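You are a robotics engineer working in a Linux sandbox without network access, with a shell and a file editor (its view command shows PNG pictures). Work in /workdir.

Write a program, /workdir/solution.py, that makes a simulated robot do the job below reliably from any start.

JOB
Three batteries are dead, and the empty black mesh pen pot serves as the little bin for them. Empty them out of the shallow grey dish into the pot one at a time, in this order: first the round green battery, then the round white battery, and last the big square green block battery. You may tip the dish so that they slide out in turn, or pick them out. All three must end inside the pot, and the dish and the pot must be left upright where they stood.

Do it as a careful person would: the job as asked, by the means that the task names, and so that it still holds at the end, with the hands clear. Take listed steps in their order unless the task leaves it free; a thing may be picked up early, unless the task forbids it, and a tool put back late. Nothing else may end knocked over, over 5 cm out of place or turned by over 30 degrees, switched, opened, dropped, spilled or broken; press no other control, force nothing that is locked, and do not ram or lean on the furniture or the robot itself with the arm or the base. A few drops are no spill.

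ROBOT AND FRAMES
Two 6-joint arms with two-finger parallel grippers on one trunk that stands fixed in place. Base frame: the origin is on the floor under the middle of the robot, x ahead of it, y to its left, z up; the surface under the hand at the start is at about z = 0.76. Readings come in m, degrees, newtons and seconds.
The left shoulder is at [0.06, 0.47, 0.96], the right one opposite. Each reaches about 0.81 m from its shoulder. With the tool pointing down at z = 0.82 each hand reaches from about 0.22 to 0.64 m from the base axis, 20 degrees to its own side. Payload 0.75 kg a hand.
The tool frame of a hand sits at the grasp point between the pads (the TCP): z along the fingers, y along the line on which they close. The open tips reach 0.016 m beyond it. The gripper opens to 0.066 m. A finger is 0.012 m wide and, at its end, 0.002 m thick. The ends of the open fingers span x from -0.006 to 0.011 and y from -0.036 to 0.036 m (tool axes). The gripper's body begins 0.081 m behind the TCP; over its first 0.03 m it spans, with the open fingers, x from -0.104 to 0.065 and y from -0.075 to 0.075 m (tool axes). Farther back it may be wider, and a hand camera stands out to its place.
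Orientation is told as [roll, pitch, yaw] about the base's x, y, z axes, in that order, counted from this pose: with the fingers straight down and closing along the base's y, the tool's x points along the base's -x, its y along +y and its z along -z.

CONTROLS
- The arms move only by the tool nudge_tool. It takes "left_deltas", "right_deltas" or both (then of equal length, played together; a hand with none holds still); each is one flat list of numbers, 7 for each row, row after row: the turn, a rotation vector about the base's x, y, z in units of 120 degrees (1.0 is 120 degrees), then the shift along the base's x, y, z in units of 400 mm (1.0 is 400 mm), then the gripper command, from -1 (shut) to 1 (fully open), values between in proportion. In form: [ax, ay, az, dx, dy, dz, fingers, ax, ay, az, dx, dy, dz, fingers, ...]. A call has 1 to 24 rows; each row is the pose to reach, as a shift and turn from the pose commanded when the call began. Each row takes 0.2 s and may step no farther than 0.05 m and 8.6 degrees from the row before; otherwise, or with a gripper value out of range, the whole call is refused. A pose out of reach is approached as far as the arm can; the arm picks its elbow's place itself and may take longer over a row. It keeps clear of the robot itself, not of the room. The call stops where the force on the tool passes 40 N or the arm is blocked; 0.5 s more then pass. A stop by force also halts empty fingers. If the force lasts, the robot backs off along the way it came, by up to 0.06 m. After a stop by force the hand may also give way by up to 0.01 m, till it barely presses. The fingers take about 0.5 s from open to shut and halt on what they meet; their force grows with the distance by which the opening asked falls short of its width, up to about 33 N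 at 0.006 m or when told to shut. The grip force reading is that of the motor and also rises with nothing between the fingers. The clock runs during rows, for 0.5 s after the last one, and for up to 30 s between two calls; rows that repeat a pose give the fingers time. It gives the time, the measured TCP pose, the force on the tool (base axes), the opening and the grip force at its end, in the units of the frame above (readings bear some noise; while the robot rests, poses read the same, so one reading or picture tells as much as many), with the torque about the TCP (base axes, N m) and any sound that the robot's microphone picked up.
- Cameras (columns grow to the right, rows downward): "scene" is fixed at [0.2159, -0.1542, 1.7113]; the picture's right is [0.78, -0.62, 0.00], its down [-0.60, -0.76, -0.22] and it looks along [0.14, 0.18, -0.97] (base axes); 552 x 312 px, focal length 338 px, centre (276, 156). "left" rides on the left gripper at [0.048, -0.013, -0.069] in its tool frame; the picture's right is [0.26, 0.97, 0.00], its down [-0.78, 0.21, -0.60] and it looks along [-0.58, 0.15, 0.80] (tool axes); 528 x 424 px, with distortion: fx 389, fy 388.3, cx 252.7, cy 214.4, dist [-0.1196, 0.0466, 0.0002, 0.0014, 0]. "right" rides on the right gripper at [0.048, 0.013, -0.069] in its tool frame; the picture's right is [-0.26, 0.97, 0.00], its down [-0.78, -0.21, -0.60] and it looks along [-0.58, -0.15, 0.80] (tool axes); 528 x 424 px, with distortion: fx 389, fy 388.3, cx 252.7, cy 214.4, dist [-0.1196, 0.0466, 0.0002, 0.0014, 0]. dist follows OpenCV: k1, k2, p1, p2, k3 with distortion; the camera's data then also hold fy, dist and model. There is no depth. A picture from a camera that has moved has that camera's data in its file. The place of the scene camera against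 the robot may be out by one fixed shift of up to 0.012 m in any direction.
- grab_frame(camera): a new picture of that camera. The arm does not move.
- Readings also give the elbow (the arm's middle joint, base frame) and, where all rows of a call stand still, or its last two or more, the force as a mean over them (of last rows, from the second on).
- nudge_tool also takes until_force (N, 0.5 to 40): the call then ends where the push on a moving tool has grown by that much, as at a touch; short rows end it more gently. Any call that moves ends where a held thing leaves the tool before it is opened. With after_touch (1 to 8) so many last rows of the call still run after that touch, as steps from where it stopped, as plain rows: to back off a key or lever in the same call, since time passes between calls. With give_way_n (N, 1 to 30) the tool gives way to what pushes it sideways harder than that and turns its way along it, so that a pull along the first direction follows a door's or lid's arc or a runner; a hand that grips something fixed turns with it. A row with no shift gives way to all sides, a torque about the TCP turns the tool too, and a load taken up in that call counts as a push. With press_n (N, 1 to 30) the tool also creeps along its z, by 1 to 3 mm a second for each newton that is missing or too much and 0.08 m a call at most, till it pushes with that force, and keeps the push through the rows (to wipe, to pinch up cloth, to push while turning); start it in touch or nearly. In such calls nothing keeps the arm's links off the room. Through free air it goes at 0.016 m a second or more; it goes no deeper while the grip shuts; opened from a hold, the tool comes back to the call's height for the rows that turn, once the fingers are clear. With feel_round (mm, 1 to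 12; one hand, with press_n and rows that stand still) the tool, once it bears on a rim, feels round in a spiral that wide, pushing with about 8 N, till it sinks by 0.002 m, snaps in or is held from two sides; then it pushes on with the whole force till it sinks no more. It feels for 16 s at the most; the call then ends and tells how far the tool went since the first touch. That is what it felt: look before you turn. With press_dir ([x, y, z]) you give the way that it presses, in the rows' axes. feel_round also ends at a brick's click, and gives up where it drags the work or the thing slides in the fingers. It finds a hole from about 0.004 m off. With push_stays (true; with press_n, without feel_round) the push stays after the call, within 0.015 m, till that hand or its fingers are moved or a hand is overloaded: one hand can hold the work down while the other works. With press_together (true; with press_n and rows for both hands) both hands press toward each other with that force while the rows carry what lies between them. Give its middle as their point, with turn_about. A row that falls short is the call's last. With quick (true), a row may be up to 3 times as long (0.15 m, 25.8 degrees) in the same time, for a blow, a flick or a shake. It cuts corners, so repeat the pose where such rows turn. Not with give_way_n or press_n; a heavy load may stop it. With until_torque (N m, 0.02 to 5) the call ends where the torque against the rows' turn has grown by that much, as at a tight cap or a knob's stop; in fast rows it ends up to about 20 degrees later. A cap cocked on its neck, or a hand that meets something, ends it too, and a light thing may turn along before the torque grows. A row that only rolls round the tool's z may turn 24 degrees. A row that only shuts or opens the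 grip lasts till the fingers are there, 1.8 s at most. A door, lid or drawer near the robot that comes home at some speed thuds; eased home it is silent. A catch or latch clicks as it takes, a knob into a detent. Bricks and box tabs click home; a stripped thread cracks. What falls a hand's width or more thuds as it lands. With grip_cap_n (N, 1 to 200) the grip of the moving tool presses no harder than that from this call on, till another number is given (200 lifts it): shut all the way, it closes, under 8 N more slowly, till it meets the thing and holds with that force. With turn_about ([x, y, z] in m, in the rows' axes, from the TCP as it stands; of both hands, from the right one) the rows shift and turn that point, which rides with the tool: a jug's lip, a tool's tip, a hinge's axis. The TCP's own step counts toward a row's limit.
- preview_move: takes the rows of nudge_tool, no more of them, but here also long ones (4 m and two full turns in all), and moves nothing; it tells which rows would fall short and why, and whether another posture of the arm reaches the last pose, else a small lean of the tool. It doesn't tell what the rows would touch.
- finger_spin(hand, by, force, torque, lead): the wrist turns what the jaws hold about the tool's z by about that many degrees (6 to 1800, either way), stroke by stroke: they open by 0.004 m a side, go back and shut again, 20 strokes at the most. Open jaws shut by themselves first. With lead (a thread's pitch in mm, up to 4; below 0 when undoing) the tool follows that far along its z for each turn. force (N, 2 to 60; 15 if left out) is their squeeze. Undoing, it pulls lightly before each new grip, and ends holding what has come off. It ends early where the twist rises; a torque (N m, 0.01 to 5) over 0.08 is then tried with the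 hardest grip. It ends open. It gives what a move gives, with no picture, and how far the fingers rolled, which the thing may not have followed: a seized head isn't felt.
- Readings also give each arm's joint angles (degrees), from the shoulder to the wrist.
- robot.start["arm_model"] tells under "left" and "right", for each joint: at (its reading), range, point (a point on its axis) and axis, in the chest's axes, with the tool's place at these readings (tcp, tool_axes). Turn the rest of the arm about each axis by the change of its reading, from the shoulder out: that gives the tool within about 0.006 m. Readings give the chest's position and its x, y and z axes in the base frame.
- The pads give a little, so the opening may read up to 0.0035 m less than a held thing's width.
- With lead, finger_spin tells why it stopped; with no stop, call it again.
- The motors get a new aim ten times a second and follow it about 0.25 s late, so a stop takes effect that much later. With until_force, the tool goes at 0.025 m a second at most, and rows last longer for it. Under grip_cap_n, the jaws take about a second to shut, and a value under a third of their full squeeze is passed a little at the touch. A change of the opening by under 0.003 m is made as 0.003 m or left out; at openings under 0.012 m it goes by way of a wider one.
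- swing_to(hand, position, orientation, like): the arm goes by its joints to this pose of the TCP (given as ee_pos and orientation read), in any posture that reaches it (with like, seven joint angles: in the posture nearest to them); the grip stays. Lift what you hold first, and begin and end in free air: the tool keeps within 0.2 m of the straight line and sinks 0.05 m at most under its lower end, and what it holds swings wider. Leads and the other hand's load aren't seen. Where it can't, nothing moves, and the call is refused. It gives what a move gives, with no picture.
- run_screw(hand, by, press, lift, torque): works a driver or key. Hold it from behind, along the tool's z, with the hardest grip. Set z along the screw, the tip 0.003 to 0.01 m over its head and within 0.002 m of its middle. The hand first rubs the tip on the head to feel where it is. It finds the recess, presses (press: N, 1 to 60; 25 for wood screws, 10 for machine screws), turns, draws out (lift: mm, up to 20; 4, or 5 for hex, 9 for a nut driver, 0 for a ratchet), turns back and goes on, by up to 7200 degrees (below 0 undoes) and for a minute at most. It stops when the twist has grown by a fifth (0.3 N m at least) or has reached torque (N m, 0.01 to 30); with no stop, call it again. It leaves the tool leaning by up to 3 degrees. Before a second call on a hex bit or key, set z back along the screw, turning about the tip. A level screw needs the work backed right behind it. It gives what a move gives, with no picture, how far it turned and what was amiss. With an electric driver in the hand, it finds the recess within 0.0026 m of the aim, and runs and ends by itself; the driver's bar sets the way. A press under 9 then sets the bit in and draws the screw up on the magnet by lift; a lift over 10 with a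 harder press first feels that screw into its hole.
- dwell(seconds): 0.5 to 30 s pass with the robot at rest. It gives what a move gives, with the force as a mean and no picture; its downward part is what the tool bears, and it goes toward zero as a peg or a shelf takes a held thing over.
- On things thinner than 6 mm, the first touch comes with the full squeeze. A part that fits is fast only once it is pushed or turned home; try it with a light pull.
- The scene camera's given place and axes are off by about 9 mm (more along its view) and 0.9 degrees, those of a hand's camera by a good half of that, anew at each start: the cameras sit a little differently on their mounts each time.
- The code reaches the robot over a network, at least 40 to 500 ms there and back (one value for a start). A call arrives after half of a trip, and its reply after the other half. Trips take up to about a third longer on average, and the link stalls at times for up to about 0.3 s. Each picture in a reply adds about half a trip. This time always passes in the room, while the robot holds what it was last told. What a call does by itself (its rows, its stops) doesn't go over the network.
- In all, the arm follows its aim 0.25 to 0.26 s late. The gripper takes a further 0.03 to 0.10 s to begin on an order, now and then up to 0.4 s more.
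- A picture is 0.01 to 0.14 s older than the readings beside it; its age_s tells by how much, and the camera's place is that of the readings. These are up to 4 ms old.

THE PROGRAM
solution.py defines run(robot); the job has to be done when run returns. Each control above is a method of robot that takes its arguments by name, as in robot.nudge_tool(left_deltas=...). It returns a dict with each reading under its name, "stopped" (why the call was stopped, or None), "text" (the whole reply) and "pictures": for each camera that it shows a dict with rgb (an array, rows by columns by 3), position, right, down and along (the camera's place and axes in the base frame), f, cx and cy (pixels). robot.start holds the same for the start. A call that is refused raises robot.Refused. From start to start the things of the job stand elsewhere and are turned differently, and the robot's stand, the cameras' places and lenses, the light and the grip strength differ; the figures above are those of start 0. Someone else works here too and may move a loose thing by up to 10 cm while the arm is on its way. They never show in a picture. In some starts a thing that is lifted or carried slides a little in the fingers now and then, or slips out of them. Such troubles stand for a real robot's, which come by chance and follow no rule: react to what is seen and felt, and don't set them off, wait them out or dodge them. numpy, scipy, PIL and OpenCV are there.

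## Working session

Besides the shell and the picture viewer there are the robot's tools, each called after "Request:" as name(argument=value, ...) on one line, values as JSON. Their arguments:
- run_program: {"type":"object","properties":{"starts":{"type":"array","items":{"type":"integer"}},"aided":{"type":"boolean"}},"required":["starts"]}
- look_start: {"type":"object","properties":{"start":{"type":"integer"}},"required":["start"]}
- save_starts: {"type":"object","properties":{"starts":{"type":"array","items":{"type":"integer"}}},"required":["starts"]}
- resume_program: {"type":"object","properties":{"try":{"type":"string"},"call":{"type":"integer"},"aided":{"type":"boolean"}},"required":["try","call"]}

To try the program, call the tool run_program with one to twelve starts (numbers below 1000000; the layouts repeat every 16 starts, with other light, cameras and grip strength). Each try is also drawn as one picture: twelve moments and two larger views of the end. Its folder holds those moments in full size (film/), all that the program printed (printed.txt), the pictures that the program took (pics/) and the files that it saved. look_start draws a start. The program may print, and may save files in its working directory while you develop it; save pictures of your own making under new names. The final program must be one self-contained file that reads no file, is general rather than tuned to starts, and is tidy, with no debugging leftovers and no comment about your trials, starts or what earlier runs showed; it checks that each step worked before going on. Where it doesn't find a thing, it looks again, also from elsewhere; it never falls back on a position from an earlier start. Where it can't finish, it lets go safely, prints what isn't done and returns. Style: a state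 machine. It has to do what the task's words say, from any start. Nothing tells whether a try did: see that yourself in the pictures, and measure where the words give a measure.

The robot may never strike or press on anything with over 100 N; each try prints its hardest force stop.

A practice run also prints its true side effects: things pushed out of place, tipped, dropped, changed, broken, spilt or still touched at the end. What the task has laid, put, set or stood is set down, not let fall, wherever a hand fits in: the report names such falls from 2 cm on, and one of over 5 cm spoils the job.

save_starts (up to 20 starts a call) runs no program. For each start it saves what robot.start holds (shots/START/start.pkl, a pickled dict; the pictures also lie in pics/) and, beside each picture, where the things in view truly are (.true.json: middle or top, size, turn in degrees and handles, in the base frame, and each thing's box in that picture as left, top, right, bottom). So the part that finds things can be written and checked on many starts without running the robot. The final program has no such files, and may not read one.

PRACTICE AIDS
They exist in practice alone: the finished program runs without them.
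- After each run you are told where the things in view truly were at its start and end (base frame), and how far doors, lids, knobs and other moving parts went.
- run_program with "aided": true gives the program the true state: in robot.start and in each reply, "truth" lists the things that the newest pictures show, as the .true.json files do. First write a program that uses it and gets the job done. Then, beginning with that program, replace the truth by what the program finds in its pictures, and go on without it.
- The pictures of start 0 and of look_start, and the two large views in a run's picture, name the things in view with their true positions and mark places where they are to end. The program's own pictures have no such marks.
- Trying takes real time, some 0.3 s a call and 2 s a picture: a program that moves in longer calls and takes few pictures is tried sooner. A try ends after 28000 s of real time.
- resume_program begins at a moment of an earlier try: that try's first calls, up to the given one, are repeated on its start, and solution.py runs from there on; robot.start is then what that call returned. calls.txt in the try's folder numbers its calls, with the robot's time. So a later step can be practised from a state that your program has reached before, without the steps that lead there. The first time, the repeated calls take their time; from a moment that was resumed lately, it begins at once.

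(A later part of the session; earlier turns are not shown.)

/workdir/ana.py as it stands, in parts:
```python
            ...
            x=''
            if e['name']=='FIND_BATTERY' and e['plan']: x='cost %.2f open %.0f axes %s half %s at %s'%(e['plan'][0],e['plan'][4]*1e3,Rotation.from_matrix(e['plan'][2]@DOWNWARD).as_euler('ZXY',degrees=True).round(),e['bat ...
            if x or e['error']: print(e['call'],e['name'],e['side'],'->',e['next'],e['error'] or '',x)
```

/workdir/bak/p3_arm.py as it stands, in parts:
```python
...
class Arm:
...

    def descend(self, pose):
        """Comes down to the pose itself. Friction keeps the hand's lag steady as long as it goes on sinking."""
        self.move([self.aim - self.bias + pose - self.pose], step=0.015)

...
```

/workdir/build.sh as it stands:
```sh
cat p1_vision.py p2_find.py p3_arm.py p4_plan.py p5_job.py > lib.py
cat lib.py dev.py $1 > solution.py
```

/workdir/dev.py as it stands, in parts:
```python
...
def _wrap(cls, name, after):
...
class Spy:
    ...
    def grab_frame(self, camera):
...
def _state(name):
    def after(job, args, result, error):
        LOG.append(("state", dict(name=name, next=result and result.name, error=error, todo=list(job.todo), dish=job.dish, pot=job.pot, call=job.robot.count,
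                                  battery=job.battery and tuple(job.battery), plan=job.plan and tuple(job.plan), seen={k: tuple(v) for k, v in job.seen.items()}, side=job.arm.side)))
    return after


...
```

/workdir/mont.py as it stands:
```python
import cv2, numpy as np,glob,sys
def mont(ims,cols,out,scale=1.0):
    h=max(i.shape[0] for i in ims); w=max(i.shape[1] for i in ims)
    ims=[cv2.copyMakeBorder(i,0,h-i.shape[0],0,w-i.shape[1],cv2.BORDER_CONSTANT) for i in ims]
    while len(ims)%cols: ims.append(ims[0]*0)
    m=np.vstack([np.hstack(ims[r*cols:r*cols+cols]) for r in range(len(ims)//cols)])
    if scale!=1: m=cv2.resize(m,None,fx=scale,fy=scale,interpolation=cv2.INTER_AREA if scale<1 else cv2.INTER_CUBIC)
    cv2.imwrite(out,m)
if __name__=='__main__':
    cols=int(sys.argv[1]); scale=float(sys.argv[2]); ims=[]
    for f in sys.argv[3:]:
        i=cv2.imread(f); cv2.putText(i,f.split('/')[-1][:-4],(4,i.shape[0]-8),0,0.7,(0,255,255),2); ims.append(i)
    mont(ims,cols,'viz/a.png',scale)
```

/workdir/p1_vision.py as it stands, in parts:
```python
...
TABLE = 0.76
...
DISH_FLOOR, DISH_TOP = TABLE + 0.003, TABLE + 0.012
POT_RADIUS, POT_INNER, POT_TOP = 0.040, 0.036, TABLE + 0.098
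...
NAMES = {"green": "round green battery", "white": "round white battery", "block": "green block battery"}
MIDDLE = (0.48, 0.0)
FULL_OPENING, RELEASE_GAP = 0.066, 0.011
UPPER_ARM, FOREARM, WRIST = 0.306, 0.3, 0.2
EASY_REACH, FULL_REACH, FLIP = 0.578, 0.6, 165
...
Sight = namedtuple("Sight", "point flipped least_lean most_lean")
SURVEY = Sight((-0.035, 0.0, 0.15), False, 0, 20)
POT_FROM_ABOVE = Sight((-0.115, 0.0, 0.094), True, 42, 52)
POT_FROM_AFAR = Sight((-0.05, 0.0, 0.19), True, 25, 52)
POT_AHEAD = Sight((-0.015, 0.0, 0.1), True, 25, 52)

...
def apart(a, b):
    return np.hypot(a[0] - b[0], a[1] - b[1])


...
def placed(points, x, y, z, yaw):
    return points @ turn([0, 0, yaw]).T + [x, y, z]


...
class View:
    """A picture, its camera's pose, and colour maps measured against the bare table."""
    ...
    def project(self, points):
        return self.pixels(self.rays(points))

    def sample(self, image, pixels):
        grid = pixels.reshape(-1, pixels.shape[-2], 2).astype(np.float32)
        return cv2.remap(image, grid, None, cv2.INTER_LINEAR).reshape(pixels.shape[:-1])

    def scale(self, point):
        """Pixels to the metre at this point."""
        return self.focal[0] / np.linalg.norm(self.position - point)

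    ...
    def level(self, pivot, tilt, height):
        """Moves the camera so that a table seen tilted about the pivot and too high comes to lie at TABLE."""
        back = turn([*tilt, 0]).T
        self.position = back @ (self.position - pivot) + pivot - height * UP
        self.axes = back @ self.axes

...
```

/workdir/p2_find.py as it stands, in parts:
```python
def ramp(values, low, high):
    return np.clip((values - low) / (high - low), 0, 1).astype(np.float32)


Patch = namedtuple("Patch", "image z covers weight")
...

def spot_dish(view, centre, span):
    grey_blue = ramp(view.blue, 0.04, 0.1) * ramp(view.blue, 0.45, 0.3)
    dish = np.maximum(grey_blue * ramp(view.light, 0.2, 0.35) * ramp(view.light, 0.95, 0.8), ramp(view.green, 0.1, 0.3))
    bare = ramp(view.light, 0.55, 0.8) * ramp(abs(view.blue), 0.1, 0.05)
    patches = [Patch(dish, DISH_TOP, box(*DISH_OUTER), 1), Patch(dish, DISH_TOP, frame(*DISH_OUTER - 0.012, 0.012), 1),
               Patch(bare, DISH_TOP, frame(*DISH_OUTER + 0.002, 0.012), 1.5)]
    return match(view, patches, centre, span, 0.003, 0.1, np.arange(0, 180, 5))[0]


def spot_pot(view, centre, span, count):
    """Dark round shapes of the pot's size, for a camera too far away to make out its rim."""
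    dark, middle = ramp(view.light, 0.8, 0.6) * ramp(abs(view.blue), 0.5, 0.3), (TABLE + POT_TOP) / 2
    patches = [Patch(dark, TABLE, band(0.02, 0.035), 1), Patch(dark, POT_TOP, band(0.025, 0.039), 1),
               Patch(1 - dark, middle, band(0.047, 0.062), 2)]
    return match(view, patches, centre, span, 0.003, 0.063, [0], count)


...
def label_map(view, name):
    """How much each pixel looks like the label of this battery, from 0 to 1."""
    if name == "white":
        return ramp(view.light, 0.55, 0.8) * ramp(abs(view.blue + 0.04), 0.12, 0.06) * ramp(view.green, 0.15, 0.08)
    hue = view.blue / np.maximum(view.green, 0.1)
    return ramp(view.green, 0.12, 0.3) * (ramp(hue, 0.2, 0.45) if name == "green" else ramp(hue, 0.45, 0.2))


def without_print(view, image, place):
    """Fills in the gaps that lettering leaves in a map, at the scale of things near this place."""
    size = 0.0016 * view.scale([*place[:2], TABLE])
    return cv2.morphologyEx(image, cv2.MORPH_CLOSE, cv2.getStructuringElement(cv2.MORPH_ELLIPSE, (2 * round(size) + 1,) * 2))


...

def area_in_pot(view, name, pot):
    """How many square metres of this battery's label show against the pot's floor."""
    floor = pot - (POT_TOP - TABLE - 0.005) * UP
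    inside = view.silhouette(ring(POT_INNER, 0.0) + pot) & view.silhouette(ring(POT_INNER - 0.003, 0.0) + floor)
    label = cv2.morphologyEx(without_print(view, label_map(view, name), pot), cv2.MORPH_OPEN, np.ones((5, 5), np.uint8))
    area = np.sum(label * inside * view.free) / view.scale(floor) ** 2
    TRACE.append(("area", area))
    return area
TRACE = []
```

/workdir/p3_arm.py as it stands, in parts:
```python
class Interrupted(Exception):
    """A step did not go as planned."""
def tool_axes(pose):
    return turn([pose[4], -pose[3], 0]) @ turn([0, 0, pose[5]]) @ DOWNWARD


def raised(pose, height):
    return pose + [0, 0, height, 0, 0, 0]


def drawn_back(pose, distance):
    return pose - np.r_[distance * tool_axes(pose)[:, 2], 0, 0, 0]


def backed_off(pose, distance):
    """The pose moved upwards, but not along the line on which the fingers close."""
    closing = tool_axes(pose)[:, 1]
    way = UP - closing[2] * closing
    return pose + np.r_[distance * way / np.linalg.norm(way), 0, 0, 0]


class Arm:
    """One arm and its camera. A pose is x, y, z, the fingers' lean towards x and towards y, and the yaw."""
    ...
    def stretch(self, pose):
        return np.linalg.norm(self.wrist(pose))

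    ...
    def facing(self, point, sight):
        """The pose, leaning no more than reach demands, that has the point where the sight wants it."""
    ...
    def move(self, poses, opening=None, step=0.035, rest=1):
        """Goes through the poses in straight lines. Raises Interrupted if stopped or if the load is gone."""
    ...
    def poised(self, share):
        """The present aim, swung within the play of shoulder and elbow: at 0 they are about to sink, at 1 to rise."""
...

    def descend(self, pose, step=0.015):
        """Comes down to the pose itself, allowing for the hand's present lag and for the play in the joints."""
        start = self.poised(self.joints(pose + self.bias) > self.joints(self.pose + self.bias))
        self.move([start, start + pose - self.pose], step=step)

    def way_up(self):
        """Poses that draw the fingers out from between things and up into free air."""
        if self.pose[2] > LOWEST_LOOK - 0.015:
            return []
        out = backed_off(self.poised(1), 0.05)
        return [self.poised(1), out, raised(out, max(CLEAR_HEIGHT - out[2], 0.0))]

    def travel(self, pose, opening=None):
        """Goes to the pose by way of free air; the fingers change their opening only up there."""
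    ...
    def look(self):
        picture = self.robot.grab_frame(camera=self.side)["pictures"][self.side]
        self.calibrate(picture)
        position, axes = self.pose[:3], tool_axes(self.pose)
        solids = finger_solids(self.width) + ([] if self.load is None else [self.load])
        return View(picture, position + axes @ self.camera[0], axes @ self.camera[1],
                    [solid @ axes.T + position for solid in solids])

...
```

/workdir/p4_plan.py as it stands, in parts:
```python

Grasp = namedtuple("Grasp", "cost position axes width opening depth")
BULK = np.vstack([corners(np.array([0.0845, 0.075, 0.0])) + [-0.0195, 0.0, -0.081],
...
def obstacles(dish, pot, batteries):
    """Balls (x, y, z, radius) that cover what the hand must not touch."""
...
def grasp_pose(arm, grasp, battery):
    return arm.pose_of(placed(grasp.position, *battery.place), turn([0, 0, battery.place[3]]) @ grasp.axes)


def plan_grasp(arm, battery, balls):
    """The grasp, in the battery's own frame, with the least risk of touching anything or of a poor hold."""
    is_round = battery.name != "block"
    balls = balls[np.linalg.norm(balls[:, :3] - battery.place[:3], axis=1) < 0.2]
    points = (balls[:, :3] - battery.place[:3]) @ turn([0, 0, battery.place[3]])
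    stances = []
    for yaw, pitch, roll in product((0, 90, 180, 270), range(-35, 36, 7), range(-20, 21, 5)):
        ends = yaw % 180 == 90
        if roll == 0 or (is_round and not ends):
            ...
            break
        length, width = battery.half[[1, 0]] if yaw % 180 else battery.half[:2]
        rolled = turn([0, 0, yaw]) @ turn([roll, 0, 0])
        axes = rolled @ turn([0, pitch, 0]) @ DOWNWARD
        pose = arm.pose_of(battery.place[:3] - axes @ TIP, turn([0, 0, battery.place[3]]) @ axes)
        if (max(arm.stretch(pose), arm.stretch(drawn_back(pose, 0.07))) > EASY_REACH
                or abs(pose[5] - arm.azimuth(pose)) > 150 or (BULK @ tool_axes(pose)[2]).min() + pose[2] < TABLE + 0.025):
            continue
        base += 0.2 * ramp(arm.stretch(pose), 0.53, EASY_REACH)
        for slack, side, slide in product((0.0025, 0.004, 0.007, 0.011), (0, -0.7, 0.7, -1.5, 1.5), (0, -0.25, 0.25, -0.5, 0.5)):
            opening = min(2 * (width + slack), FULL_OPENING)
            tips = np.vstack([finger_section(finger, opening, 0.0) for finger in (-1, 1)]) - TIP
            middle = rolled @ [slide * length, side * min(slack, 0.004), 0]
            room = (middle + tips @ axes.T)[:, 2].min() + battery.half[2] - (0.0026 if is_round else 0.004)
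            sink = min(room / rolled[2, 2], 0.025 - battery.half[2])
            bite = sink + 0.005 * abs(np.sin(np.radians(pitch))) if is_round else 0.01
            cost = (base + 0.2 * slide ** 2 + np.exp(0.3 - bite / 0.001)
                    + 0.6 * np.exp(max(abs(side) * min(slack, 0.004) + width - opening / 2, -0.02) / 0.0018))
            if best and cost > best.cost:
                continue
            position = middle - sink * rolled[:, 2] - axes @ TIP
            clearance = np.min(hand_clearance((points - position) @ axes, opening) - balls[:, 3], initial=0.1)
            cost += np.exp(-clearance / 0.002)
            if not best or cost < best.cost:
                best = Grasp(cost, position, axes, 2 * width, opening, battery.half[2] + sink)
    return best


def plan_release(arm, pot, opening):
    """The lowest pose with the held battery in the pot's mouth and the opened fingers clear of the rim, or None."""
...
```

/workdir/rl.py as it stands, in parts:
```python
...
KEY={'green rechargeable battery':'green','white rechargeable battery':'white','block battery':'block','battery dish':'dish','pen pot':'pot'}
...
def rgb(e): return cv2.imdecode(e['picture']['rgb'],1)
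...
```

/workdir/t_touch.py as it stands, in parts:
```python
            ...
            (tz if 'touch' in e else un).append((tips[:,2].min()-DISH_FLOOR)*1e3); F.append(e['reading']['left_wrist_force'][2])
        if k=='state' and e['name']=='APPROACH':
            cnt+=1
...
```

```bash
cd /workdir; cat > p5_job.py <<'E'


class State(Enum):
    PREPARE = auto()
    FIND_POT = auto()
    FIND_DISH = auto()
    FIND_BATTERY = auto()
    APPROACH = auto()
    GRASP = auto()
    CARRY = auto()
    RELEASE = auto()
    CHECK = auto()
    TICK_OFF = auto()
    HAND_OVER = auto()
    RECOVER = auto()
    GIVE_UP = auto()
    FINISH = auto()
    END = auto()


def table_places(near):
    """Places that together cover the table within reach, the nearest first."""
    return sorted(product((0.32, 0.44, 0.56), np.arange(-0.36, 0.37, 0.12)), key=lambda place: apart(place, near))


class Job:
    """The state machine. Each state is the method of its name and returns the state that follows."""

    def __init__(self, robot):
        self.robot = robot
        self.arms = [Arm(robot, side) for side in ("left", "right")]
        self.arm = self.arms[0]
        self.todo = list(NAMES)
        self.dish = self.pot = None
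        self.pot_view = None  # the last look into the pot before the present battery was taken
        self.seen = {}  # the batteries that the last look at the table showed
        self.places = []  # where the present battery is still to be looked for
        self.battery = self.plan = self.taken_at = None
        self.failed_plans = []
        self.left_over_pot = False
        self.setbacks, self.trouble = 0, None

    def run(self):
        state = State.PREPARE
        while state is not State.END:
            try:
                state = getattr(self, state.name.lower())()
            except (Interrupted, self.robot.Refused) as error:
                self.trouble = str(error)
                state = State.RECOVER

    def scene(self):
        return View(self.robot.grab_frame(camera="scene")["pictures"]["scene"])

    def take_arm_for(self, place, reach):
        """Changes to the other arm if only that one reaches the place, or the pot as well. Tells if it changed."""
        def drawbacks(arm):
            misses_pot = self.pot is not None and apart(arm.shoulder, self.pot) > POT_REACH
            return max(apart(arm.shoulder, place) - 0.02 * (arm is self.arm), reach), misses_pot, arm is not self.arm

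        best = min(self.arms, key=drawbacks)
        if best is self.arm or self.arm.load is not None:
            return False
        self.arm.travel(self.arm.home, FULL_OPENING)
        self.arm = best
        return True

    def look_at(self, point, sight):
        self.arm.bias = np.zeros(6)
        self.arm.travel(self.arm.facing(np.array(point), sight), FULL_OPENING if self.arm.load is None else None)
        return self.arm.look()

    def see_pot(self, place, sight):
        """Looks for the pot near the place and notes where it is. Gives the view if it showed."""
        self.take_arm_for(place, POT_REACH)
        point = np.r_[place[:2], POT_TOP]
        view = self.look_at(point, sight)
        pot = find_pot(view, point, 0.14)
        self.pot = self.pot if pot is None else pot
        return None if pot is None else view

    def pot_places(self):
        if self.pot is not None:
            yield self.pot
        yield from (spot[1:3] for spot in spot_pot(self.scene(), MIDDLE, 0.25, 3) if spot[0] > 0.5)
        yield from table_places(MIDDLE if self.pot is None else self.pot)

    def survey(self, place):
        """Looks at a place on the table and notes the dish and the batteries there. Tells if the dish showed."""
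        self.take_arm_for(place, PICK_REACH)
        view = self.look_at([*place[:2], DISH_FLOOR], SURVEY)
        dish = find_dish(view, place, 0.12, self.arm.pose[:3])
        if dish is not None:
            self.arm.level(view, dish[3:5], dish[5])
            self.dish = dish[:3]
        floor, doubt = (TABLE, 0.008) if dish is None else (DISH_FLOOR, 0.0015)
        found = [find_battery(view, name, place, 0.12, floor, doubt) for name in self.todo]
        self.seen = {battery.name: battery for battery in found if battery and apart(battery.place, self.pot) > POT_INNER}
        return dish is not None

    def set_down(self, shift):
        """Lays the held battery down as it was taken, shifted by this much."""
        arm = self.arm
        arm.bias = np.zeros(6)
        pose = self.taken_at + np.r_[shift, 0, 0, 0]
        arm.travel(raised(pose, 0.09))
        arm.move([raised(pose, 0.03)], step=0.02)
        for height in (0.012, 0.0):
            arm.descend(raised(pose, height))
        arm.load = None
        arm.move([arm.poised(0.5)], self.plan.opening, rest=3)

    def prepare(self):
        for arm in self.arms:
            arm.travel(arm.home, FULL_OPENING)
        self.dish = np.array(spot_dish(self.scene(), MIDDLE, 0.3)[1:])
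        return State.FIND_POT

    def find_pot(self):
        holding = self.arm.load is not None
        for place in self.pot_places():
            view = self.see_pot(place, POT_AHEAD if holding else POT_FROM_ABOVE)
            if view and holding:
                return State.CARRY
            if view:
                self.pot_view = view, self.pot
                return State.FIND_DISH
        self.trouble = "the pot was not found"
        return State.GIVE_UP

    def find_dish(self):
        near = np.mean([self.dish[:2]] + [self.seen[name].place[:2] for name in self.todo if name in self.seen], axis=0)
        for place in [near if apart(near, self.dish) < 0.04 else self.dish] + table_places(self.dish):
            if self.survey(place):
                self.places = self.places + [self.dish[:2]] + table_places(self.dish)
                return State.FIND_BATTERY
        self.trouble = "the dish was not found"
        return State.GIVE_UP

    def find_battery(self):
        name = self.todo[0]
        while name not in self.seen and self.places:
            self.survey(self.places.pop(0))
        if name in self.seen and self.take_arm_for(self.seen[name].place, PICK_REACH):
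            self.survey(self.seen[name].place)
        if name not in self.seen:
            self.trouble = f"the {NAMES[name]} was not found"
            return State.FIND_BATTERY if self.places else State.TICK_OFF if self.left_over_pot else State.GIVE_UP
        self.places, self.battery, self.left_over_pot = [], self.seen[name], False
        return State.APPROACH

    def approach(self):
        arm, name = self.arm, self.battery.name
        others = [battery for battery in self.seen.values() if battery.name != name]
        plan = self.plan = plan_grasp(arm, self.battery, obstacles(self.dish, self.pot, others), self.failed_plans)
        if not plan:
            raise Interrupted(f"the fingers cannot get at the {NAMES[name]}")
        pose = grasp_pose(arm, plan, self.battery)
        arm.travel(drawn_back(pose, plan.depth + 0.11), plan.opening)
        arm.move([drawn_back(pose, plan.depth + 0.06)], step=0.02)
        for span, above, back in ((0.025, plan.depth + 0.012, 0.014), (0.008, plan.depth + 0.004, 0.0), (0.006, 0.0, 0.0)):
            _, half, place = self.battery
            battery = find_battery(arm.look(), name, place, span, place[2] - half[2], 0.004, self.battery)
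            if not battery:
                raise Interrupted(f"the {NAMES[name]} is no longer where it was")
            self.battery, pose = battery, grasp_pose(arm, plan, battery)
            arm.descend(drawn_back(backed_off(pose, above), back))
        for _ in range(4):
            if arm.pose[2] > pose[2] + 0.001:
                arm.descend(np.r_[arm.pose[:2], pose[2], arm.pose[3:]])
        if arm.pose[2] > pose[2] + 0.003:
            raise Interrupted("the fingers did not get down beside the battery")
        return State.GRASP

    def grasp(self):
        arm, battery = self.arm, self.battery
        load = (placed(battery.hull, *battery.place) - arm.pose[:3]) @ tool_axes(arm.pose)
        arm.move([arm.poised(0.55)], 0.0, rest=3)
        if not -0.0007 < self.plan.width - arm.width < 0.0036:
            arm.move([arm.poised(0.55)], self.plan.opening, rest=2)
            raise Interrupted("the fingers did not close on the battery")
        arm.load, self.taken_at = load - [0, load[:, 1].mean(), 0], arm.pose + arm.bias
        return State.FIND_POT

    def carry(self):
        arm = self.arm
        for height in (0.035, 0.0):
            pose = plan_release(arm, self.pot, arm.width + RELEASE_GAP)
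            if pose is None:
                return State.HAND_OVER
            if height:
                arm.move([raised(pose, height)], step=0.02)
            else:
                arm.descend(pose)
            pot = find_pot(arm.look(), self.pot, 0.015)
            if pot is None:
                raise Interrupted("the pot is no longer where it was")
            self.pot = pot
        middle = arm.pose[:3] + tool_axes(arm.pose) @ arm.load.mean(0)
        if apart(middle, self.pot) > 0.013 or middle[2] > self.pot[2] + 0.04:
            raise Interrupted("the battery did not get into the pot's mouth")
        return State.RELEASE

    def release(self):
        arm = self.arm
        arm.load, self.left_over_pot = None, True
        arm.move([arm.poised(0.5)], arm.width + RELEASE_GAP, rest=3)
        return State.CHECK

    def check(self):
        name = self.todo[0]
        before = area_in_pot(*self.pot_view, name)
        for shift in ((0, 0), (-0.04, 0.04), (0.04, 0.04)):
            view = self.see_pot(self.pot[:2] + shift, POT_FROM_ABOVE)
            if view and area_in_pot(view, self.pot, name) - before > LEAST_AREA:
                self.pot_view = view, self.pot
                return State.TICK_OFF
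        self.places = table_places(self.pot)[:4]
        return State.FIND_DISH

    def tick_off(self):
        print(f"The {NAMES[self.todo.pop(0)]} is in the pot.")
        self.setbacks, self.failed_plans, self.left_over_pot = 0, [], False
        return State.FIND_DISH if self.todo else State.FINISH

    def hand_over(self):
        """Lays the battery on a bare patch of the table, from where the other arm can take it to the pot."""
        arm = self.arm
        view = self.look_at([*BETWEEN_ARMS, TABLE], SURVEY)
        for place in bare_places(view, BETWEEN_ARMS, 0.1, 0.035):
            pose = np.r_[place, self.taken_at[2:]]
            if arm.stretch(pose) < EASY_REACH and all(apart(other.shoulder, place) < PICK_REACH - 0.03 for other in self.arms):
                self.set_down(np.r_[place - self.taken_at[:2], 0.0])
                raise Interrupted("the pot is out of this arm's reach")
        self.trouble = "the pot is out of reach"
        return State.GIVE_UP

    def recover(self):
        print(f"Setback: {self.trouble}.")
        arm = self.arm
        self.setbacks += 1
        if self.setbacks > MOST_SETBACKS:
            return State.GIVE_UP
        if self.pot_view is None:
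            return State.PREPARE
        if arm.load is not None:
            return State.FIND_POT
        self.failed_plans += [self.plan] if self.plan else []
        self.places, self.plan = [arm.pose[:2]], None
        if apart(arm.pose, self.pot) < 0.1 and arm.pose[2] > POT_TOP - 0.03:
            self.left_over_pot = self.left_over_pot or apart(arm.pose, self.pot) < POT_INNER
            return State.CHECK
        return State.FIND_DISH

    def give_up(self):
        print(f"Not done, because {self.trouble}: " + ", ".join(NAMES[name] for name in self.todo) + ".")
        try:
            if self.arm.load is not None:
                self.set_down(np.zeros(3))
        except (Interrupted, self.robot.Refused) as error:
            print(f"The battery could not be put back: {error}.")
        return State.FINISH

    def finish(self):
        try:
            self.arm.travel(self.arm.home)
        except (Interrupted, self.robot.Refused) as error:
            print(f"The arm could not be parked: {error}.")
        return State.END


def run(robot):
    Job(robot).run()
E
python3 - <<'E'
def sub(f,a,b):
    s=open(f).read(); assert s.count(a)==1,(f,a); open(f,'w').write(s.replace(a,b))
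sub('p1_vision.py','MIDDLE = (0.48, 0.0)\n','MIDDLE, BETWEEN_ARMS = (0.48, 0.0), (0.36, 0.0)\nPICK_REACH, POT_REACH = 0.65, 0.745\nLEAST_AREA, MOST_SETBACKS = 9e-5, 10\n')
sub('p1_vision.py','POT_FROM_AFAR = Sight((-0.05, 0.0, 0.19), True, 25, 52)\nPOT_AHEAD = Sight((-0.015, 0.0, 0.1), True, 25, 52)','POT_AHEAD = Sight((-0.02, 0.04, 0.12), True, 25, 52)')
sub('p2_find.py','''def area_in_pot(view, name, pot):
    """How many square metres of this battery's label show against the pot's floor."""''','''def area_in_pot(view, pot, name):
    """How many square metres show against the pot's floor that may be this battery's label or bare metal end."""''')
sub('p2_find.py','''    label = cv2.morphologyEx(without_print(view, label_map(view, name), pot), cv2.MORPH_OPEN, np.ones((5, 5), np.uint8))
''','''    label = np.maximum(label_map(view, name), label_map(view, "white") * (name != "block"))
    label = cv2.morphologyEx(without_print(view, label, pot), cv2.MORPH_OPEN, np.ones((5, 5), np.uint8))
''')
sub('p2_find.py','''    return area
''','''    return area


def bare_places(view, centre, span, radius):
    """Places near the centre with nothing but bare table within the radius, the roomiest first."""
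    step = 0.005
    points, pixels = view.plan(centre, span + radius, step, TABLE)
    bare = view.sample(bare_map(view) * view.free, pixels) > 0.5
    room = step * cv2.distanceTransform(np.pad(bare, 1).astype(np.uint8), cv2.DIST_L2, 5)[1:-1, 1:-1]
    return points[room > radius][np.argsort(-room[room > radius]), :2]
''')
sub('p2_find.py','''def spot_dish(view''','''def bare_map(view):
    return ramp(view.light, 0.55, 0.8) * ramp(abs(view.blue), 0.1, 0.05)


def spot_dish(view''')
sub('p2_find.py','''    bare = ramp(view.light, 0.55, 0.8) * ramp(abs(view.blue), 0.1, 0.05)
''','')
sub('p2_find.py','Patch(bare, DISH_TOP','Patch(bare_map(view), DISH_TOP')
sub('p4_plan.py','"cost position axes width opening depth"','"cost position axes width opening depth"')
sub('p4_plan.py','def plan_grasp(arm, battery, balls):','def plan_grasp(arm, battery, balls, failed):')
sub('p4_plan.py','''        base += 0.2 * ramp(arm.stretch(pose), 0.53, EASY_REACH)
''','''        base += 0.2 * ramp(arm.stretch(pose), 0.53, EASY_REACH) + 0.15 * sum(abs(axes - old.axes).max() < 0.2 for old in failed)
''')
sub('p4_plan.py','''battery.half[2] + sink)
    return best
''','''battery.half[2] + sink)
    return best if best and best.cost < 20 else None
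''')
sub('p3_arm.py','def descend(self, pose, step=0.015):','def descend(self, pose):')
sub('p3_arm.py','pose - self.pose], step=step)','pose - self.pose], step=0.015)')
sub('ana.py',"e['name']=='FIND_BATTERY'","e['name']=='APPROACH'")
E
cat > x_drop.py <<'E'


_find_pot = Job.find_pot
_dropped = set()
_rng = None


def find_pot_state(self):
    global _rng
    arm = self.arm
    if _rng is None:
        _rng = np.random.default_rng(int(self.robot.start["left_ee_pos"][0] * 1e4))
    if arm.load is not None and self.todo[0] not in _dropped:
        _dropped.add(self.todo[0])
        goal = arm.facing(np.r_[self.pot[:2], POT_TOP], POT_AHEAD)
        share = _rng.uniform(0.1, 0.8)
        start = arm.way_up()[-1]
        arm.move(arm.way_up() + [start + share * (goal - start)])
        arm.load = None
        arm.move([arm.aim - arm.bias], arm.width + 0.006, rest=3)
        raise Interrupted("test drop at %.2f" % share)
    return _find_pot(self)


Job.find_pot = find_pot_state
_wrap(Job, "find_pot", _state("FIND_POT"))
E
sh build.sh x_drop.py; python3 -c "import solution"
```

```text
(no output)
```

Request:
run_program(starts=[144,145,146,147], aided=true)

```text
start 144: the program ran to its end; ended at 227 s after 143 calls; force stops 0; side effects: none; picture: runs/011_start144/film.png
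truly, at the start (base frame, m): green rechargeable battery middle [0.469, 0.19, 0.77], turned -90.0 degrees; pen pot middle [0.386, -0.158, 0.809], turned -106.0 degrees; white rechargeable battery middle [0.469, 0.153, 0.77], turned -90.0 degrees; block battery middle [0.47, 0.112, 0.787], turned -90.0 degrees; marker pen middle [0.565, -0.05, 0.769], turned -82.0 degrees; battery dish middle [0.47, 0.15, 0.766], turned -90.0 degrees; usb stick middle [0.57, 0.11, 0.764], turned -70.0 degrees
truly, at the end (base frame, m): green rechargeable battery middle [0.389, -0.157, 0.771], turned 43.0 degrees; pen pot middle [0.388, -0.157, 0.809], turned -105.0 degrees; white rechargeable battery middle [0.438, 0.037, 0.767], turned 139.0 degrees; block battery middle [0.475, 0.102, 0.787], turned -69.0 degrees; mug middle [0.58, -0.43, 0.807], turned -120.0 degrees
truly, parts that move: racing game case lid turns from 0 (shut) to 115 (open) degrees: 115 at the start, 115 to 115 on the way, 115 at the end; puzzle game case lid turns from 0 (shut) to 115 (open) degrees: 108 at the start, 108 to 108 on the way, 108 at the end; flying game case lid turns from 0 (shut) to 115 (open) degrees: 112 at the start, 112 to 112 on the way, 112 at the end; laptop shift key slides from 0 (shut) to 1 (open) mm: -0 at the start, -0 to -0 on the way, -0 at the end; laptop caps lock key slides from 0 (shut) to 1 (open) mm: -0 at the start, -0 to -0 on the way, -0 at the end; laptop tab key slides from 0 (shut) to 1 (open) mm: -0 at the start, -0 to -0 on the way, -0 at the end; laptop q key slides from 0 (shut) to 1 (open) mm: -0 at the start, -0 to -0 on the way, -0 at the end; laptop one key slides from 0 (shut) to 1 (open) mm: -0 at the start, -0 to -0 on the way, -0 at the end
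Setback: test drop at 0.12.
The round green battery is in the pot.
Setback: test drop at 0.46.
Setback: the round white battery is no longer where it was.
Not done, because the round white battery was not found: round white battery, green block battery.

start 145: the program ran to its end; ended at 188 s after 124 calls; force stops 0; side effects: none; picture: runs/011_start145/film.png
truly, at the start (base frame, m): green rechargeable battery middle [0.419, 0.142, 0.77], turned -90.0 degrees; pen pot middle [0.389, -0.049, 0.809], turned 108.0 degrees; white rechargeable battery middle [0.419, 0.105, 0.77], turned -90.0 degrees; block battery middle [0.412, 0.047, 0.787], turned 177.0 degrees; battery dish middle [0.42, 0.099, 0.766], turned -90.0 degrees; marker pen middle [0.515, -0.1, 0.769], turned -82.0 degrees; usb stick middle [0.52, 0.06, 0.764], turned -70.0 degrees; racing game disc middle [0.56, 0.285, 0.764], turned -113.0 degrees; racing game case middle [0.564, 0.285, 0.764], turned -93.0 degrees
truly, at the end (base frame, m): green rechargeable battery middle [0.407, -0.049, 0.771], turned -170.0 degrees; pen pot middle [0.388, -0.053, 0.809], turned 108.0 degrees; white rechargeable battery middle [0.343, -0.356, 0.767], turned -117.0 degrees; block battery middle [0.414, 0.048, 0.787], turned 177.0 degrees; mug middle [0.53, -0.48, 0.807], turned -120.0 degrees; puzzle game disc middle [0.552, 0.432, 0.764], turned -84.0 degrees
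truly, parts that move: racing game case lid turns from 0 (shut) to 115 (open) degrees: 115 at the start, 115 to 115 on the way, 115 at the end; puzzle game case lid turns from 0 (shut) to 115 (open) degrees: 108 at the start, 108 to 108 on the way, 108 at the end; microphone talk button slides from 0 (shut) to 1 (open) mm: -0 at the start, -0 to -0 on the way, -0 at the end; flying game case lid turns from 0 (shut) to 115 (open) degrees: 112 at the start, 112 to 112 on the way, 112 at the end; laptop control key slides from 0 (shut) to 1 (open) mm: -0 at the start, -0 to -0 on the way, -0 at the end; laptop shift key slides from 0 (shut) to 1 (open) mm: -0 at the start, -0 to -0 on the way, -0 at the end; laptop caps lock key slides from 0 (shut) to 1 (open) mm: -0 at the start, -0 to -0 on the way, -0 at the end; laptop tab key slides from 0 (shut) to 1 (open) mm: -0 at the start, -0 to -0 on the way, -0 at the end
Setback: test drop at 0.25.
The round green battery is in the pot.
Setback: test drop at 0.67.
Not done, because the round white battery was not found: round white battery, green block battery.

start 146: the program ran to its end; ended at 232 s after 144 calls; force stops 1, the hardest at 40 N; side effects: none; picture: runs/011_start146/film.png
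truly, at the start (base frame, m): green rechargeable battery middle [0.469, 0.09, 0.77], turned -90.0 degrees; pen pot middle [0.357, -0.097, 0.809], turned 138.0 degrees; white rechargeable battery middle [0.469, 0.053, 0.77], turned -90.0 degrees; block battery middle [0.488, -0.001, 0.787], turned 171.0 degrees; marker pen middle [0.565, -0.15, 0.769], turned -82.0 degrees; battery dish middle [0.47, 0.05, 0.766], turned -90.0 degrees; usb stick middle [0.57, 0.01, 0.764], turned -70.0 degrees
truly, at the end (base frame, m): green rechargeable battery middle [0.312, -0.178, 0.771], turned -167.0 degrees; pen pot middle [0.326, -0.179, 0.809], turned 137.0 degrees; white rechargeable battery middle [0.404, -0.078, 0.767], turned 11.0 degrees; block battery middle [0.488, -0.001, 0.787], turned 171.0 degrees
truly, parts that move: racing game case lid turns from 0 (shut) to 115 (open) degrees: 115 at the start, 115 to 115 on the way, 115 at the end; puzzle game case lid turns from 0 (shut) to 115 (open) degrees: 108 at the start, 108 to 108 on the way, 108 at the end; microphone talk button slides from 0 (shut) to 1 (open) mm: -0 at the start, -0 to -0 on the way, -0 at the end; flying game case lid turns from 0 (shut) to 115 (open) degrees: 112 at the start, 112 to 112 on the way, 112 at the end
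Setback: test drop at 0.73.
Setback: the round green battery is no longer where it was.
Setback: stopped in row 3 (left hand): the force on the tool passed its limit at 40 N (the readings are from after the stop); the commanded pose is now the measured one.
The round green battery is in the pot.
Setback: test drop at 0.63.
Not done, because the round white battery was not found: round white battery, green block battery.

start 147: the program ran to its end; ended at 219 s after 141 calls; force stops 0; side effects: none; picture: runs/011_start147/film.png
truly, at the start (base frame, m): green rechargeable battery middle [0.469, 0.09, 0.77], turned -90.0 degrees; pen pot middle [0.404, -0.116, 0.809], turned -134.0 degrees; white rechargeable battery middle [0.469, 0.053, 0.77], turned -90.0 degrees; block battery middle [0.484, 0.009, 0.787], turned -153.0 degrees; battery dish middle [0.47, 0.05, 0.766], turned -90.0 degrees; marker pen middle [0.565, -0.15, 0.769], turned -82.0 degrees; usb stick middle [0.57, 0.01, 0.764], turned -70.0 degrees; racing game disc middle [0.61, 0.235, 0.764], turned -113.0 degrees; racing game case middle [0.614, 0.235, 0.764], turned -93.0 degrees
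truly, at the end (base frame, m): green rechargeable battery middle [0.405, -0.124, 0.771], turned 17.0 degrees; pen pot middle [0.404, -0.116, 0.809], turned -134.0 degrees; white rechargeable battery middle [0.462, -0.042, 0.767], turned -107.0 degrees; block battery middle [0.484, 0.009, 0.787], turned -153.0 degrees
truly, parts that move: racing game case lid turns from 0 (shut) to 115 (open) degrees: 115 at the start, 115 to 115 on the way, 115 at the end; puzzle game case lid turns from 0 (shut) to 115 (open) degrees: 108 at the start, 108 to 108 on the way, 108 at the end; microphone talk button slides from 0 (shut) to 1 (open) mm: -0 at the start, -0 to -0 on the way, -0 at the end; flying game case lid turns from 0 (shut) to 115 (open) degrees: 112 at the start, 112 to 112 on the way, 112 at the end
Setback: test drop at 0.71.
Setback: the round green battery is no longer where it was.
The round green battery is in the pot.
Setback: test drop at 0.76.
Not done, because the round white battery was not found: round white battery, green block battery.
```

```bash
cd /workdir; python3 ana.py 'runs/011_start146' 15 75 | cut -c1-200;  python3 ana.py 'runs/011_start147' 17 45 | cut -c1-200
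```

```text
== runs/011_start146
  15 pic green 0.77/1.00/0.97 area 0 
  16 desc miss [ 0.   0.2  0.7 -0.1 -0.1 -0.2] Fz 5.1 
16 APPROACH left -> GRASP  cost 0.15 open 28 axes [180.   0. -14.] half [25.4  7.2  7.2] at [467.7  81.5 773.  181.9]
19 FIND_POT left -> None Interrupted('test drop at 0.73') 
  21 pic pot 0.58/1.00/1.00 area 0  [green->[0.399, -0.039, 0.767] -21 26]
  23 pic pot 0.44/0.81/0.76 area 0 
  25 pic pot 0.47/0.89/0.99 area 0 
  27 pic dish 0.59/0.94/0.88 green 0.12/0.19/0.00 white 0.71/1.00/1.00 block 0.44/0.70/0.79 
  29 pic dish 0.14/0.00/0.00 green 0.56/1.00/0.93 white 0.69/1.00/0.48 block 0.00/0.00/0.00  [pot->[0.322, -0.176, 0.809] 137 0]
  32 pic green 0.08/1.00/0.43 
32 APPROACH left -> None Interrupted('the round green battery is no longer where it was') cost 0.23 open 36 axes [ -0.   0. -35.] half [25.4  7.2  7.2] at [399.5 -42.7 767.7 250.6]
  35 pic dish 0.58/0.91/0.90 green 0.18/0.42/0.00 white 0.71/1.00/1.00 block 0.46/0.60/0.54 
  37 pic dish 0.56/0.90/0.79 green 0.50/1.00/0.97 white 0.74/1.00/0.96 block 0.79/1.00/1.00 
  40 pic green 0.52/1.00/1.00 
  41 desc miss [ 0.6 -1.3  0.7 -0.1  0.1  0. ] Fz 4.2 
  42 pic green 0.62/1.00/0.88 
  43 desc miss [-0.6  0.4  0.2 -0.1  0.   0.4] Fz 6.3 
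  44 pic green 0.65/1.00/0.87 
  45 desc miss [-0.4 -0.5  5.5 -0.1 -0.4 -0.3] Fz 12.0 
  46 desc miss [ 1.  -1.   5.5  0.  -0.3 -0. ] Fz 15.7 
  47 desc miss [ 1.3 -1.   5.4  0.2 -0.4  0.1] Fz 20.7 
  48 desc miss [ 0.8 -1.2  5.6 -0.  -0.2 -0.1] Fz 25.6 
  49 desc miss [-0.2 -0.4  5.8 -0.2 -0.2 -0. ] Fz 2.1 Interrupted('stopped in row 3 (left hand): the force on the tool passed its limit at 40 N (the readings are from after the stop); the commanded po
49 APPROACH left -> None Interrupted('stopped in row 3 (left hand): the force on the tool passed its limit at 40 N (the readings are from after the stop); the commanded pose is now the measured one') 
  52 pic dish 0.56/0.91/0.84 green 0.35/0.72/0.93 white 0.68/1.00/1.00 block 0.79/1.00/0.97 
  55 pic green 0.41/1.00/0.98 
  56 desc miss [-0.7  1.6 -0.7 -0.2  0.1 -0.1] Fz 4.6 
  57 pic green 0.52/1.00/0.95 
  58 desc miss [-0.7 -0.2 -0.8  0.1  0.1  0.2] Fz 5.1 
  59 pic green 0.30/1.00/0.94 
  60 desc miss [-1.5 -0.2  0.5 -0.1  0.1 -0.4] Fz 8.1 
60 APPROACH left -> GRASP  cost 0.29 open 36 axes [ -0.   0. -21.] half [25.4  7.2  7.2] at [394.4 -47.1 764.3 251. ]
  63 pic pot 0.37/0.83/0.60 pot 0.26/0.82/0.58 pot 0.24/0.84/0.51 pot 0.15/0.79/0.20 
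  64 pic  
  66 pic pot 0.34/0.59/0.90 
  68 pic pot 0.27/0.44/0.93 
  69 desc miss [-0.1  3.5 -5.4  0.3  0.6  0.3] Fz -3.0 
  70 pic pot 0.46/0.66/0.82 area 0 
  74 pic pot 0.46/1.00/0.78 area 430  [green->[0.312, -0.178, 0.771] -167 84] [pot->[0.326, -0.179, 0.809] 137 0]
== runs/011_start147
  17 desc miss [-0.2  0.   0.7 -0.   0.  -0.3] Fz 4.4 
17 APPROACH left -> GRASP  cost 0.15 open 28 axes [180.   0. -14.] half [25.4  7.2  7.2] at [468.5  83.2 771.9 180.4]
20 FIND_POT left -> None Interrupted('test drop at 0.71') 
  22 pic pot 0.49/1.00/0.99 area 0  [green->[0.442, -0.036, 0.773] -20 34]
  24 pic pot 0.42/0.77/0.76 area 0 
  26 pic pot 0.52/1.00/1.00 area 0 
  28 pic dish 0.50/0.82/0.83 green 0.60/0.68/0.97 white 0.68/1.00/0.97 block 0.57/0.86/0.97 
  31 pic green 0.46/1.00/0.68 
  32 desc miss [-0.5 -0.1 -1.1 -0.5  0.  -0.2] Fz 3.1 
  33 pic green 0.35/0.69/0.79 
  34 desc miss [-1.2 -2.8  0.3  0.3 -0.2  0.2] Fz 3.0 
  35 pic green 0.18/0.84/0.59 
35 APPROACH left -> None Interrupted('the round green battery is no longer where it was') cost 0.79 open 19 axes [180.  15. -14.] half [25.4  7.2  7.2] at [446.1 -33.8 771.   53.8]
  38 pic dish 0.56/0.97/0.86 green 0.68/1.00/0.83 white 0.64/1.00/1.00 block 0.68/1.00/0.98 
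  41 pic green 0.65/0.91/0.80 
  42 desc miss [-0.8 -1.2  0.1  0.  -0.1  0.2] Fz 4.4 
  43 pic green 0.67/0.73/0.75 
  44 desc miss [ 0.   0.   0.3 -0.  -0.1 -0.1] Fz 4.8 
  45 pic green 0.66/1.00/0.62 
```

```bash
cd /workdir; python3 show.py 146:25,29,32,37,44,59,63,74 147:28,33,35,45
```

```text
(no output)
```

View /workdir/viz/a.png

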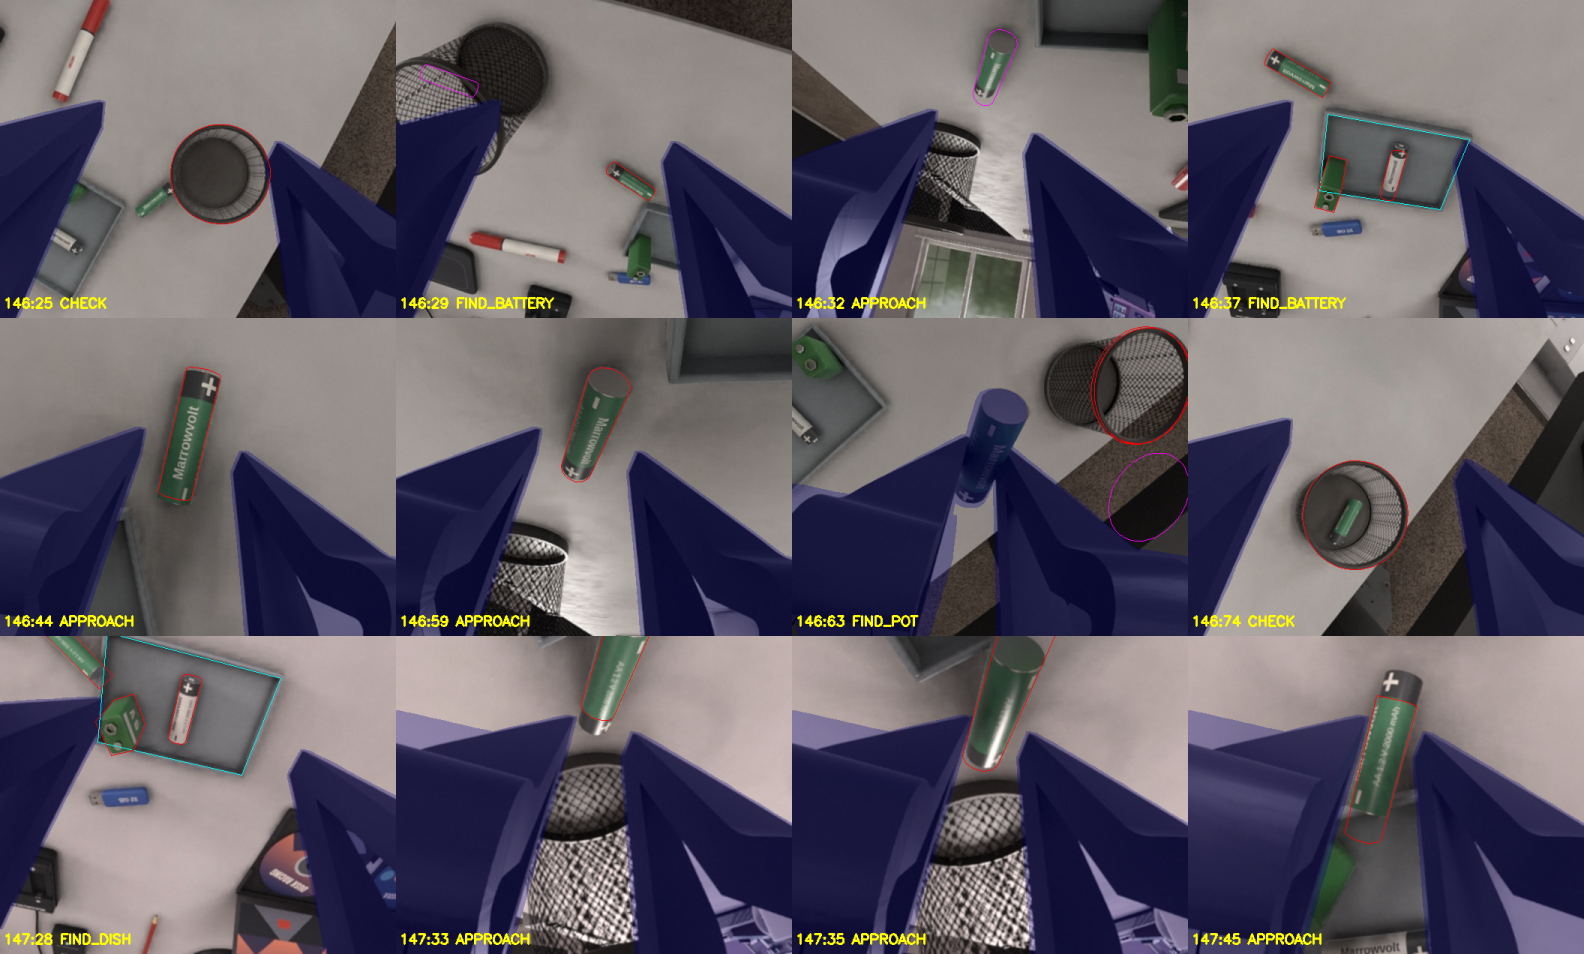

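```bash
cd /workdir; cat > t_crop.py <<'E'
from rl import *
from mont import mont
ims=[]
for d in sorted(glob.glob(sys.argv[1])):
    L,D=load(d); n=0
    for k,e in L:
        if k=='picture' and 'pose' in e and 'white' in e['visible'] and e['T']['white']['centre'][2]<0.7685 and e['state']['name'] in('FIND_BATTERY','FIND_DISH','APPROACH'):
            t=[t for t in e['truth'] if KEY.get(t['name'])=='white'][0]; b=t['box']; cx,cy=(b[0]+b[2])//2,(b[1]+b[3])//2
            if not(40<cx<490 and 40<cy<380): continue
            v=view(e)
            if v.free[int(cy),int(cx)]<1: continue
            r=int(max(60,0.7*max(b[2]-b[0],b[3]-b[1])))
            im=cv2.getRectSubPix(rgb(e)[...,::-1].copy(),(2*r,2*r),(float(cx),float(cy))); im=cv2.resize(im,(300,300),interpolation=cv2.INTER_CUBIC)
            cv2.putText(im,f"{d[-3:]}:{e['call']}",(4,290),0,.6,(0,255,255),2); n+=1
            if n<=4: ims.append(im)
mont(ims,5,'viz/a.png',1)
E
python3 t_crop.py 'runs/011*'
```

```text
Traceback (most recent call last):
  File "/workdir/t_crop.py", line 8, in <module>
    t=[t for t in e['truth'] if KEY.get(t['name'])=='white'][0]; b=t['box']; cx,cy=(b[0]+b[2])//2,(b[1]+b[3])//2
                                                                   ~^^^^^^^
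KeyError: 'box'
```

View /workdir/viz/a.png

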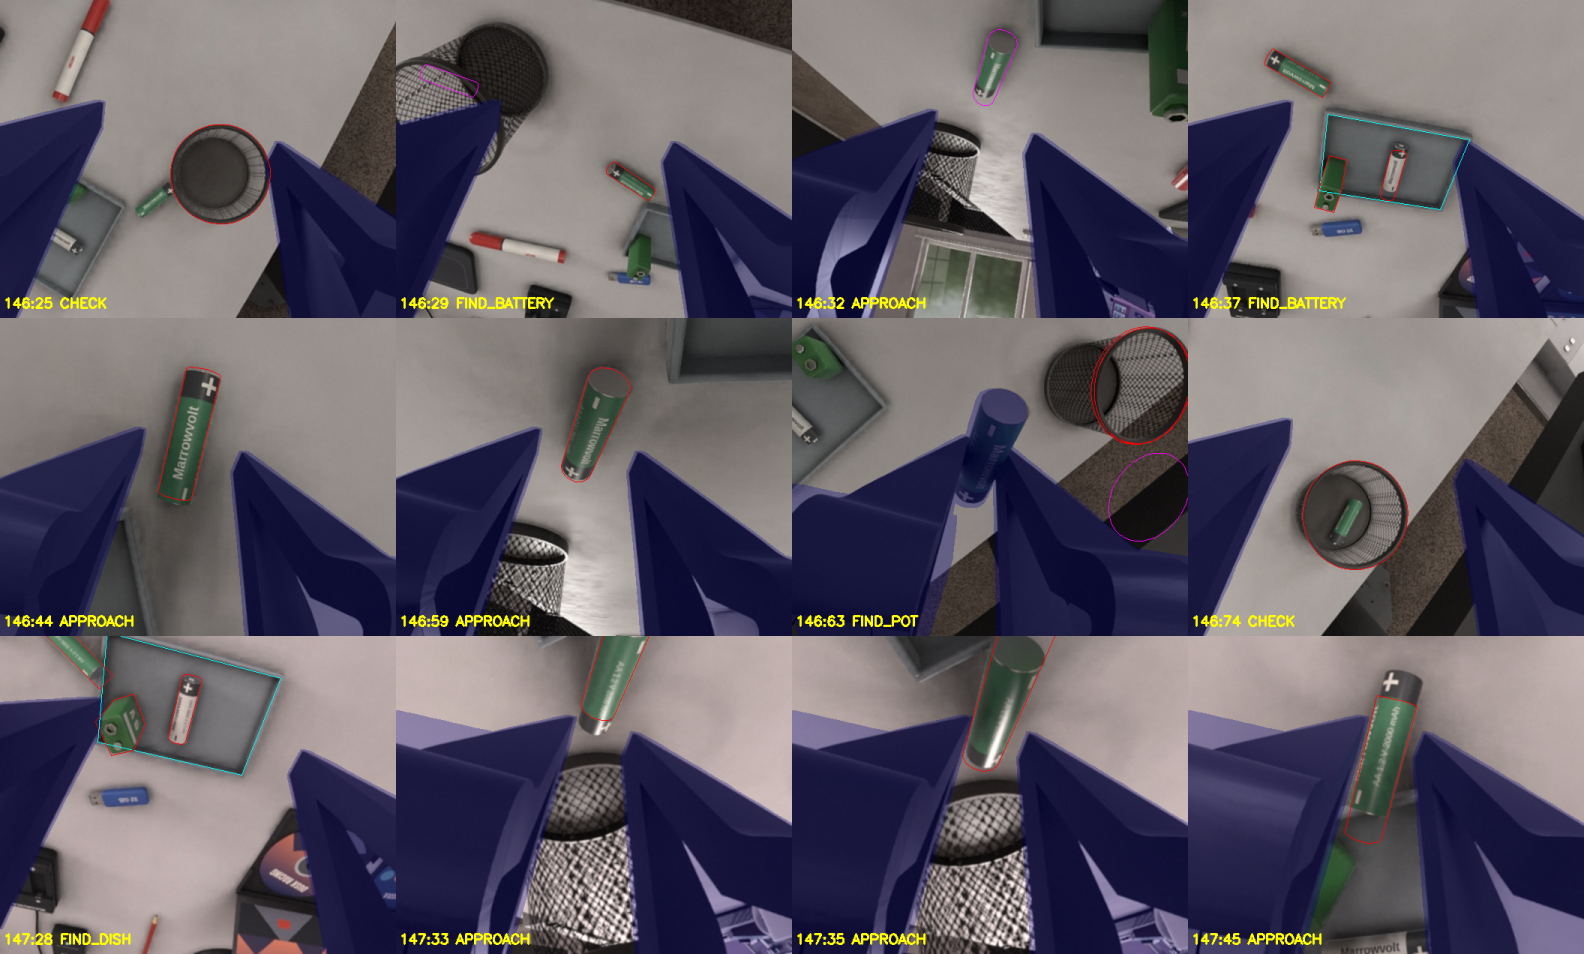

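```bash
cd /workdir; python3 - <<'E'
s=open('t_crop.py').read()
s=s.replace("""t=[t for t in e['truth'] if KEY.get(t['name'])=='white'][0]; b=t['box']; cx,cy=(b[0]+b[2])//2,(b[1]+b[3])//2""","""v=view(e); c=np.array(e['T']['white']['centre']); cx,cy=v.project(c)""").replace("r=int(max(60,0.7*max(b[2]-b[0],b[3]-b[1])))","r=int(0.05*v.scale(c))")
open('t_crop.py','w').write(s)
E
python3 t_crop.py 'runs/011*' && echo ok
```

```text
ok
```

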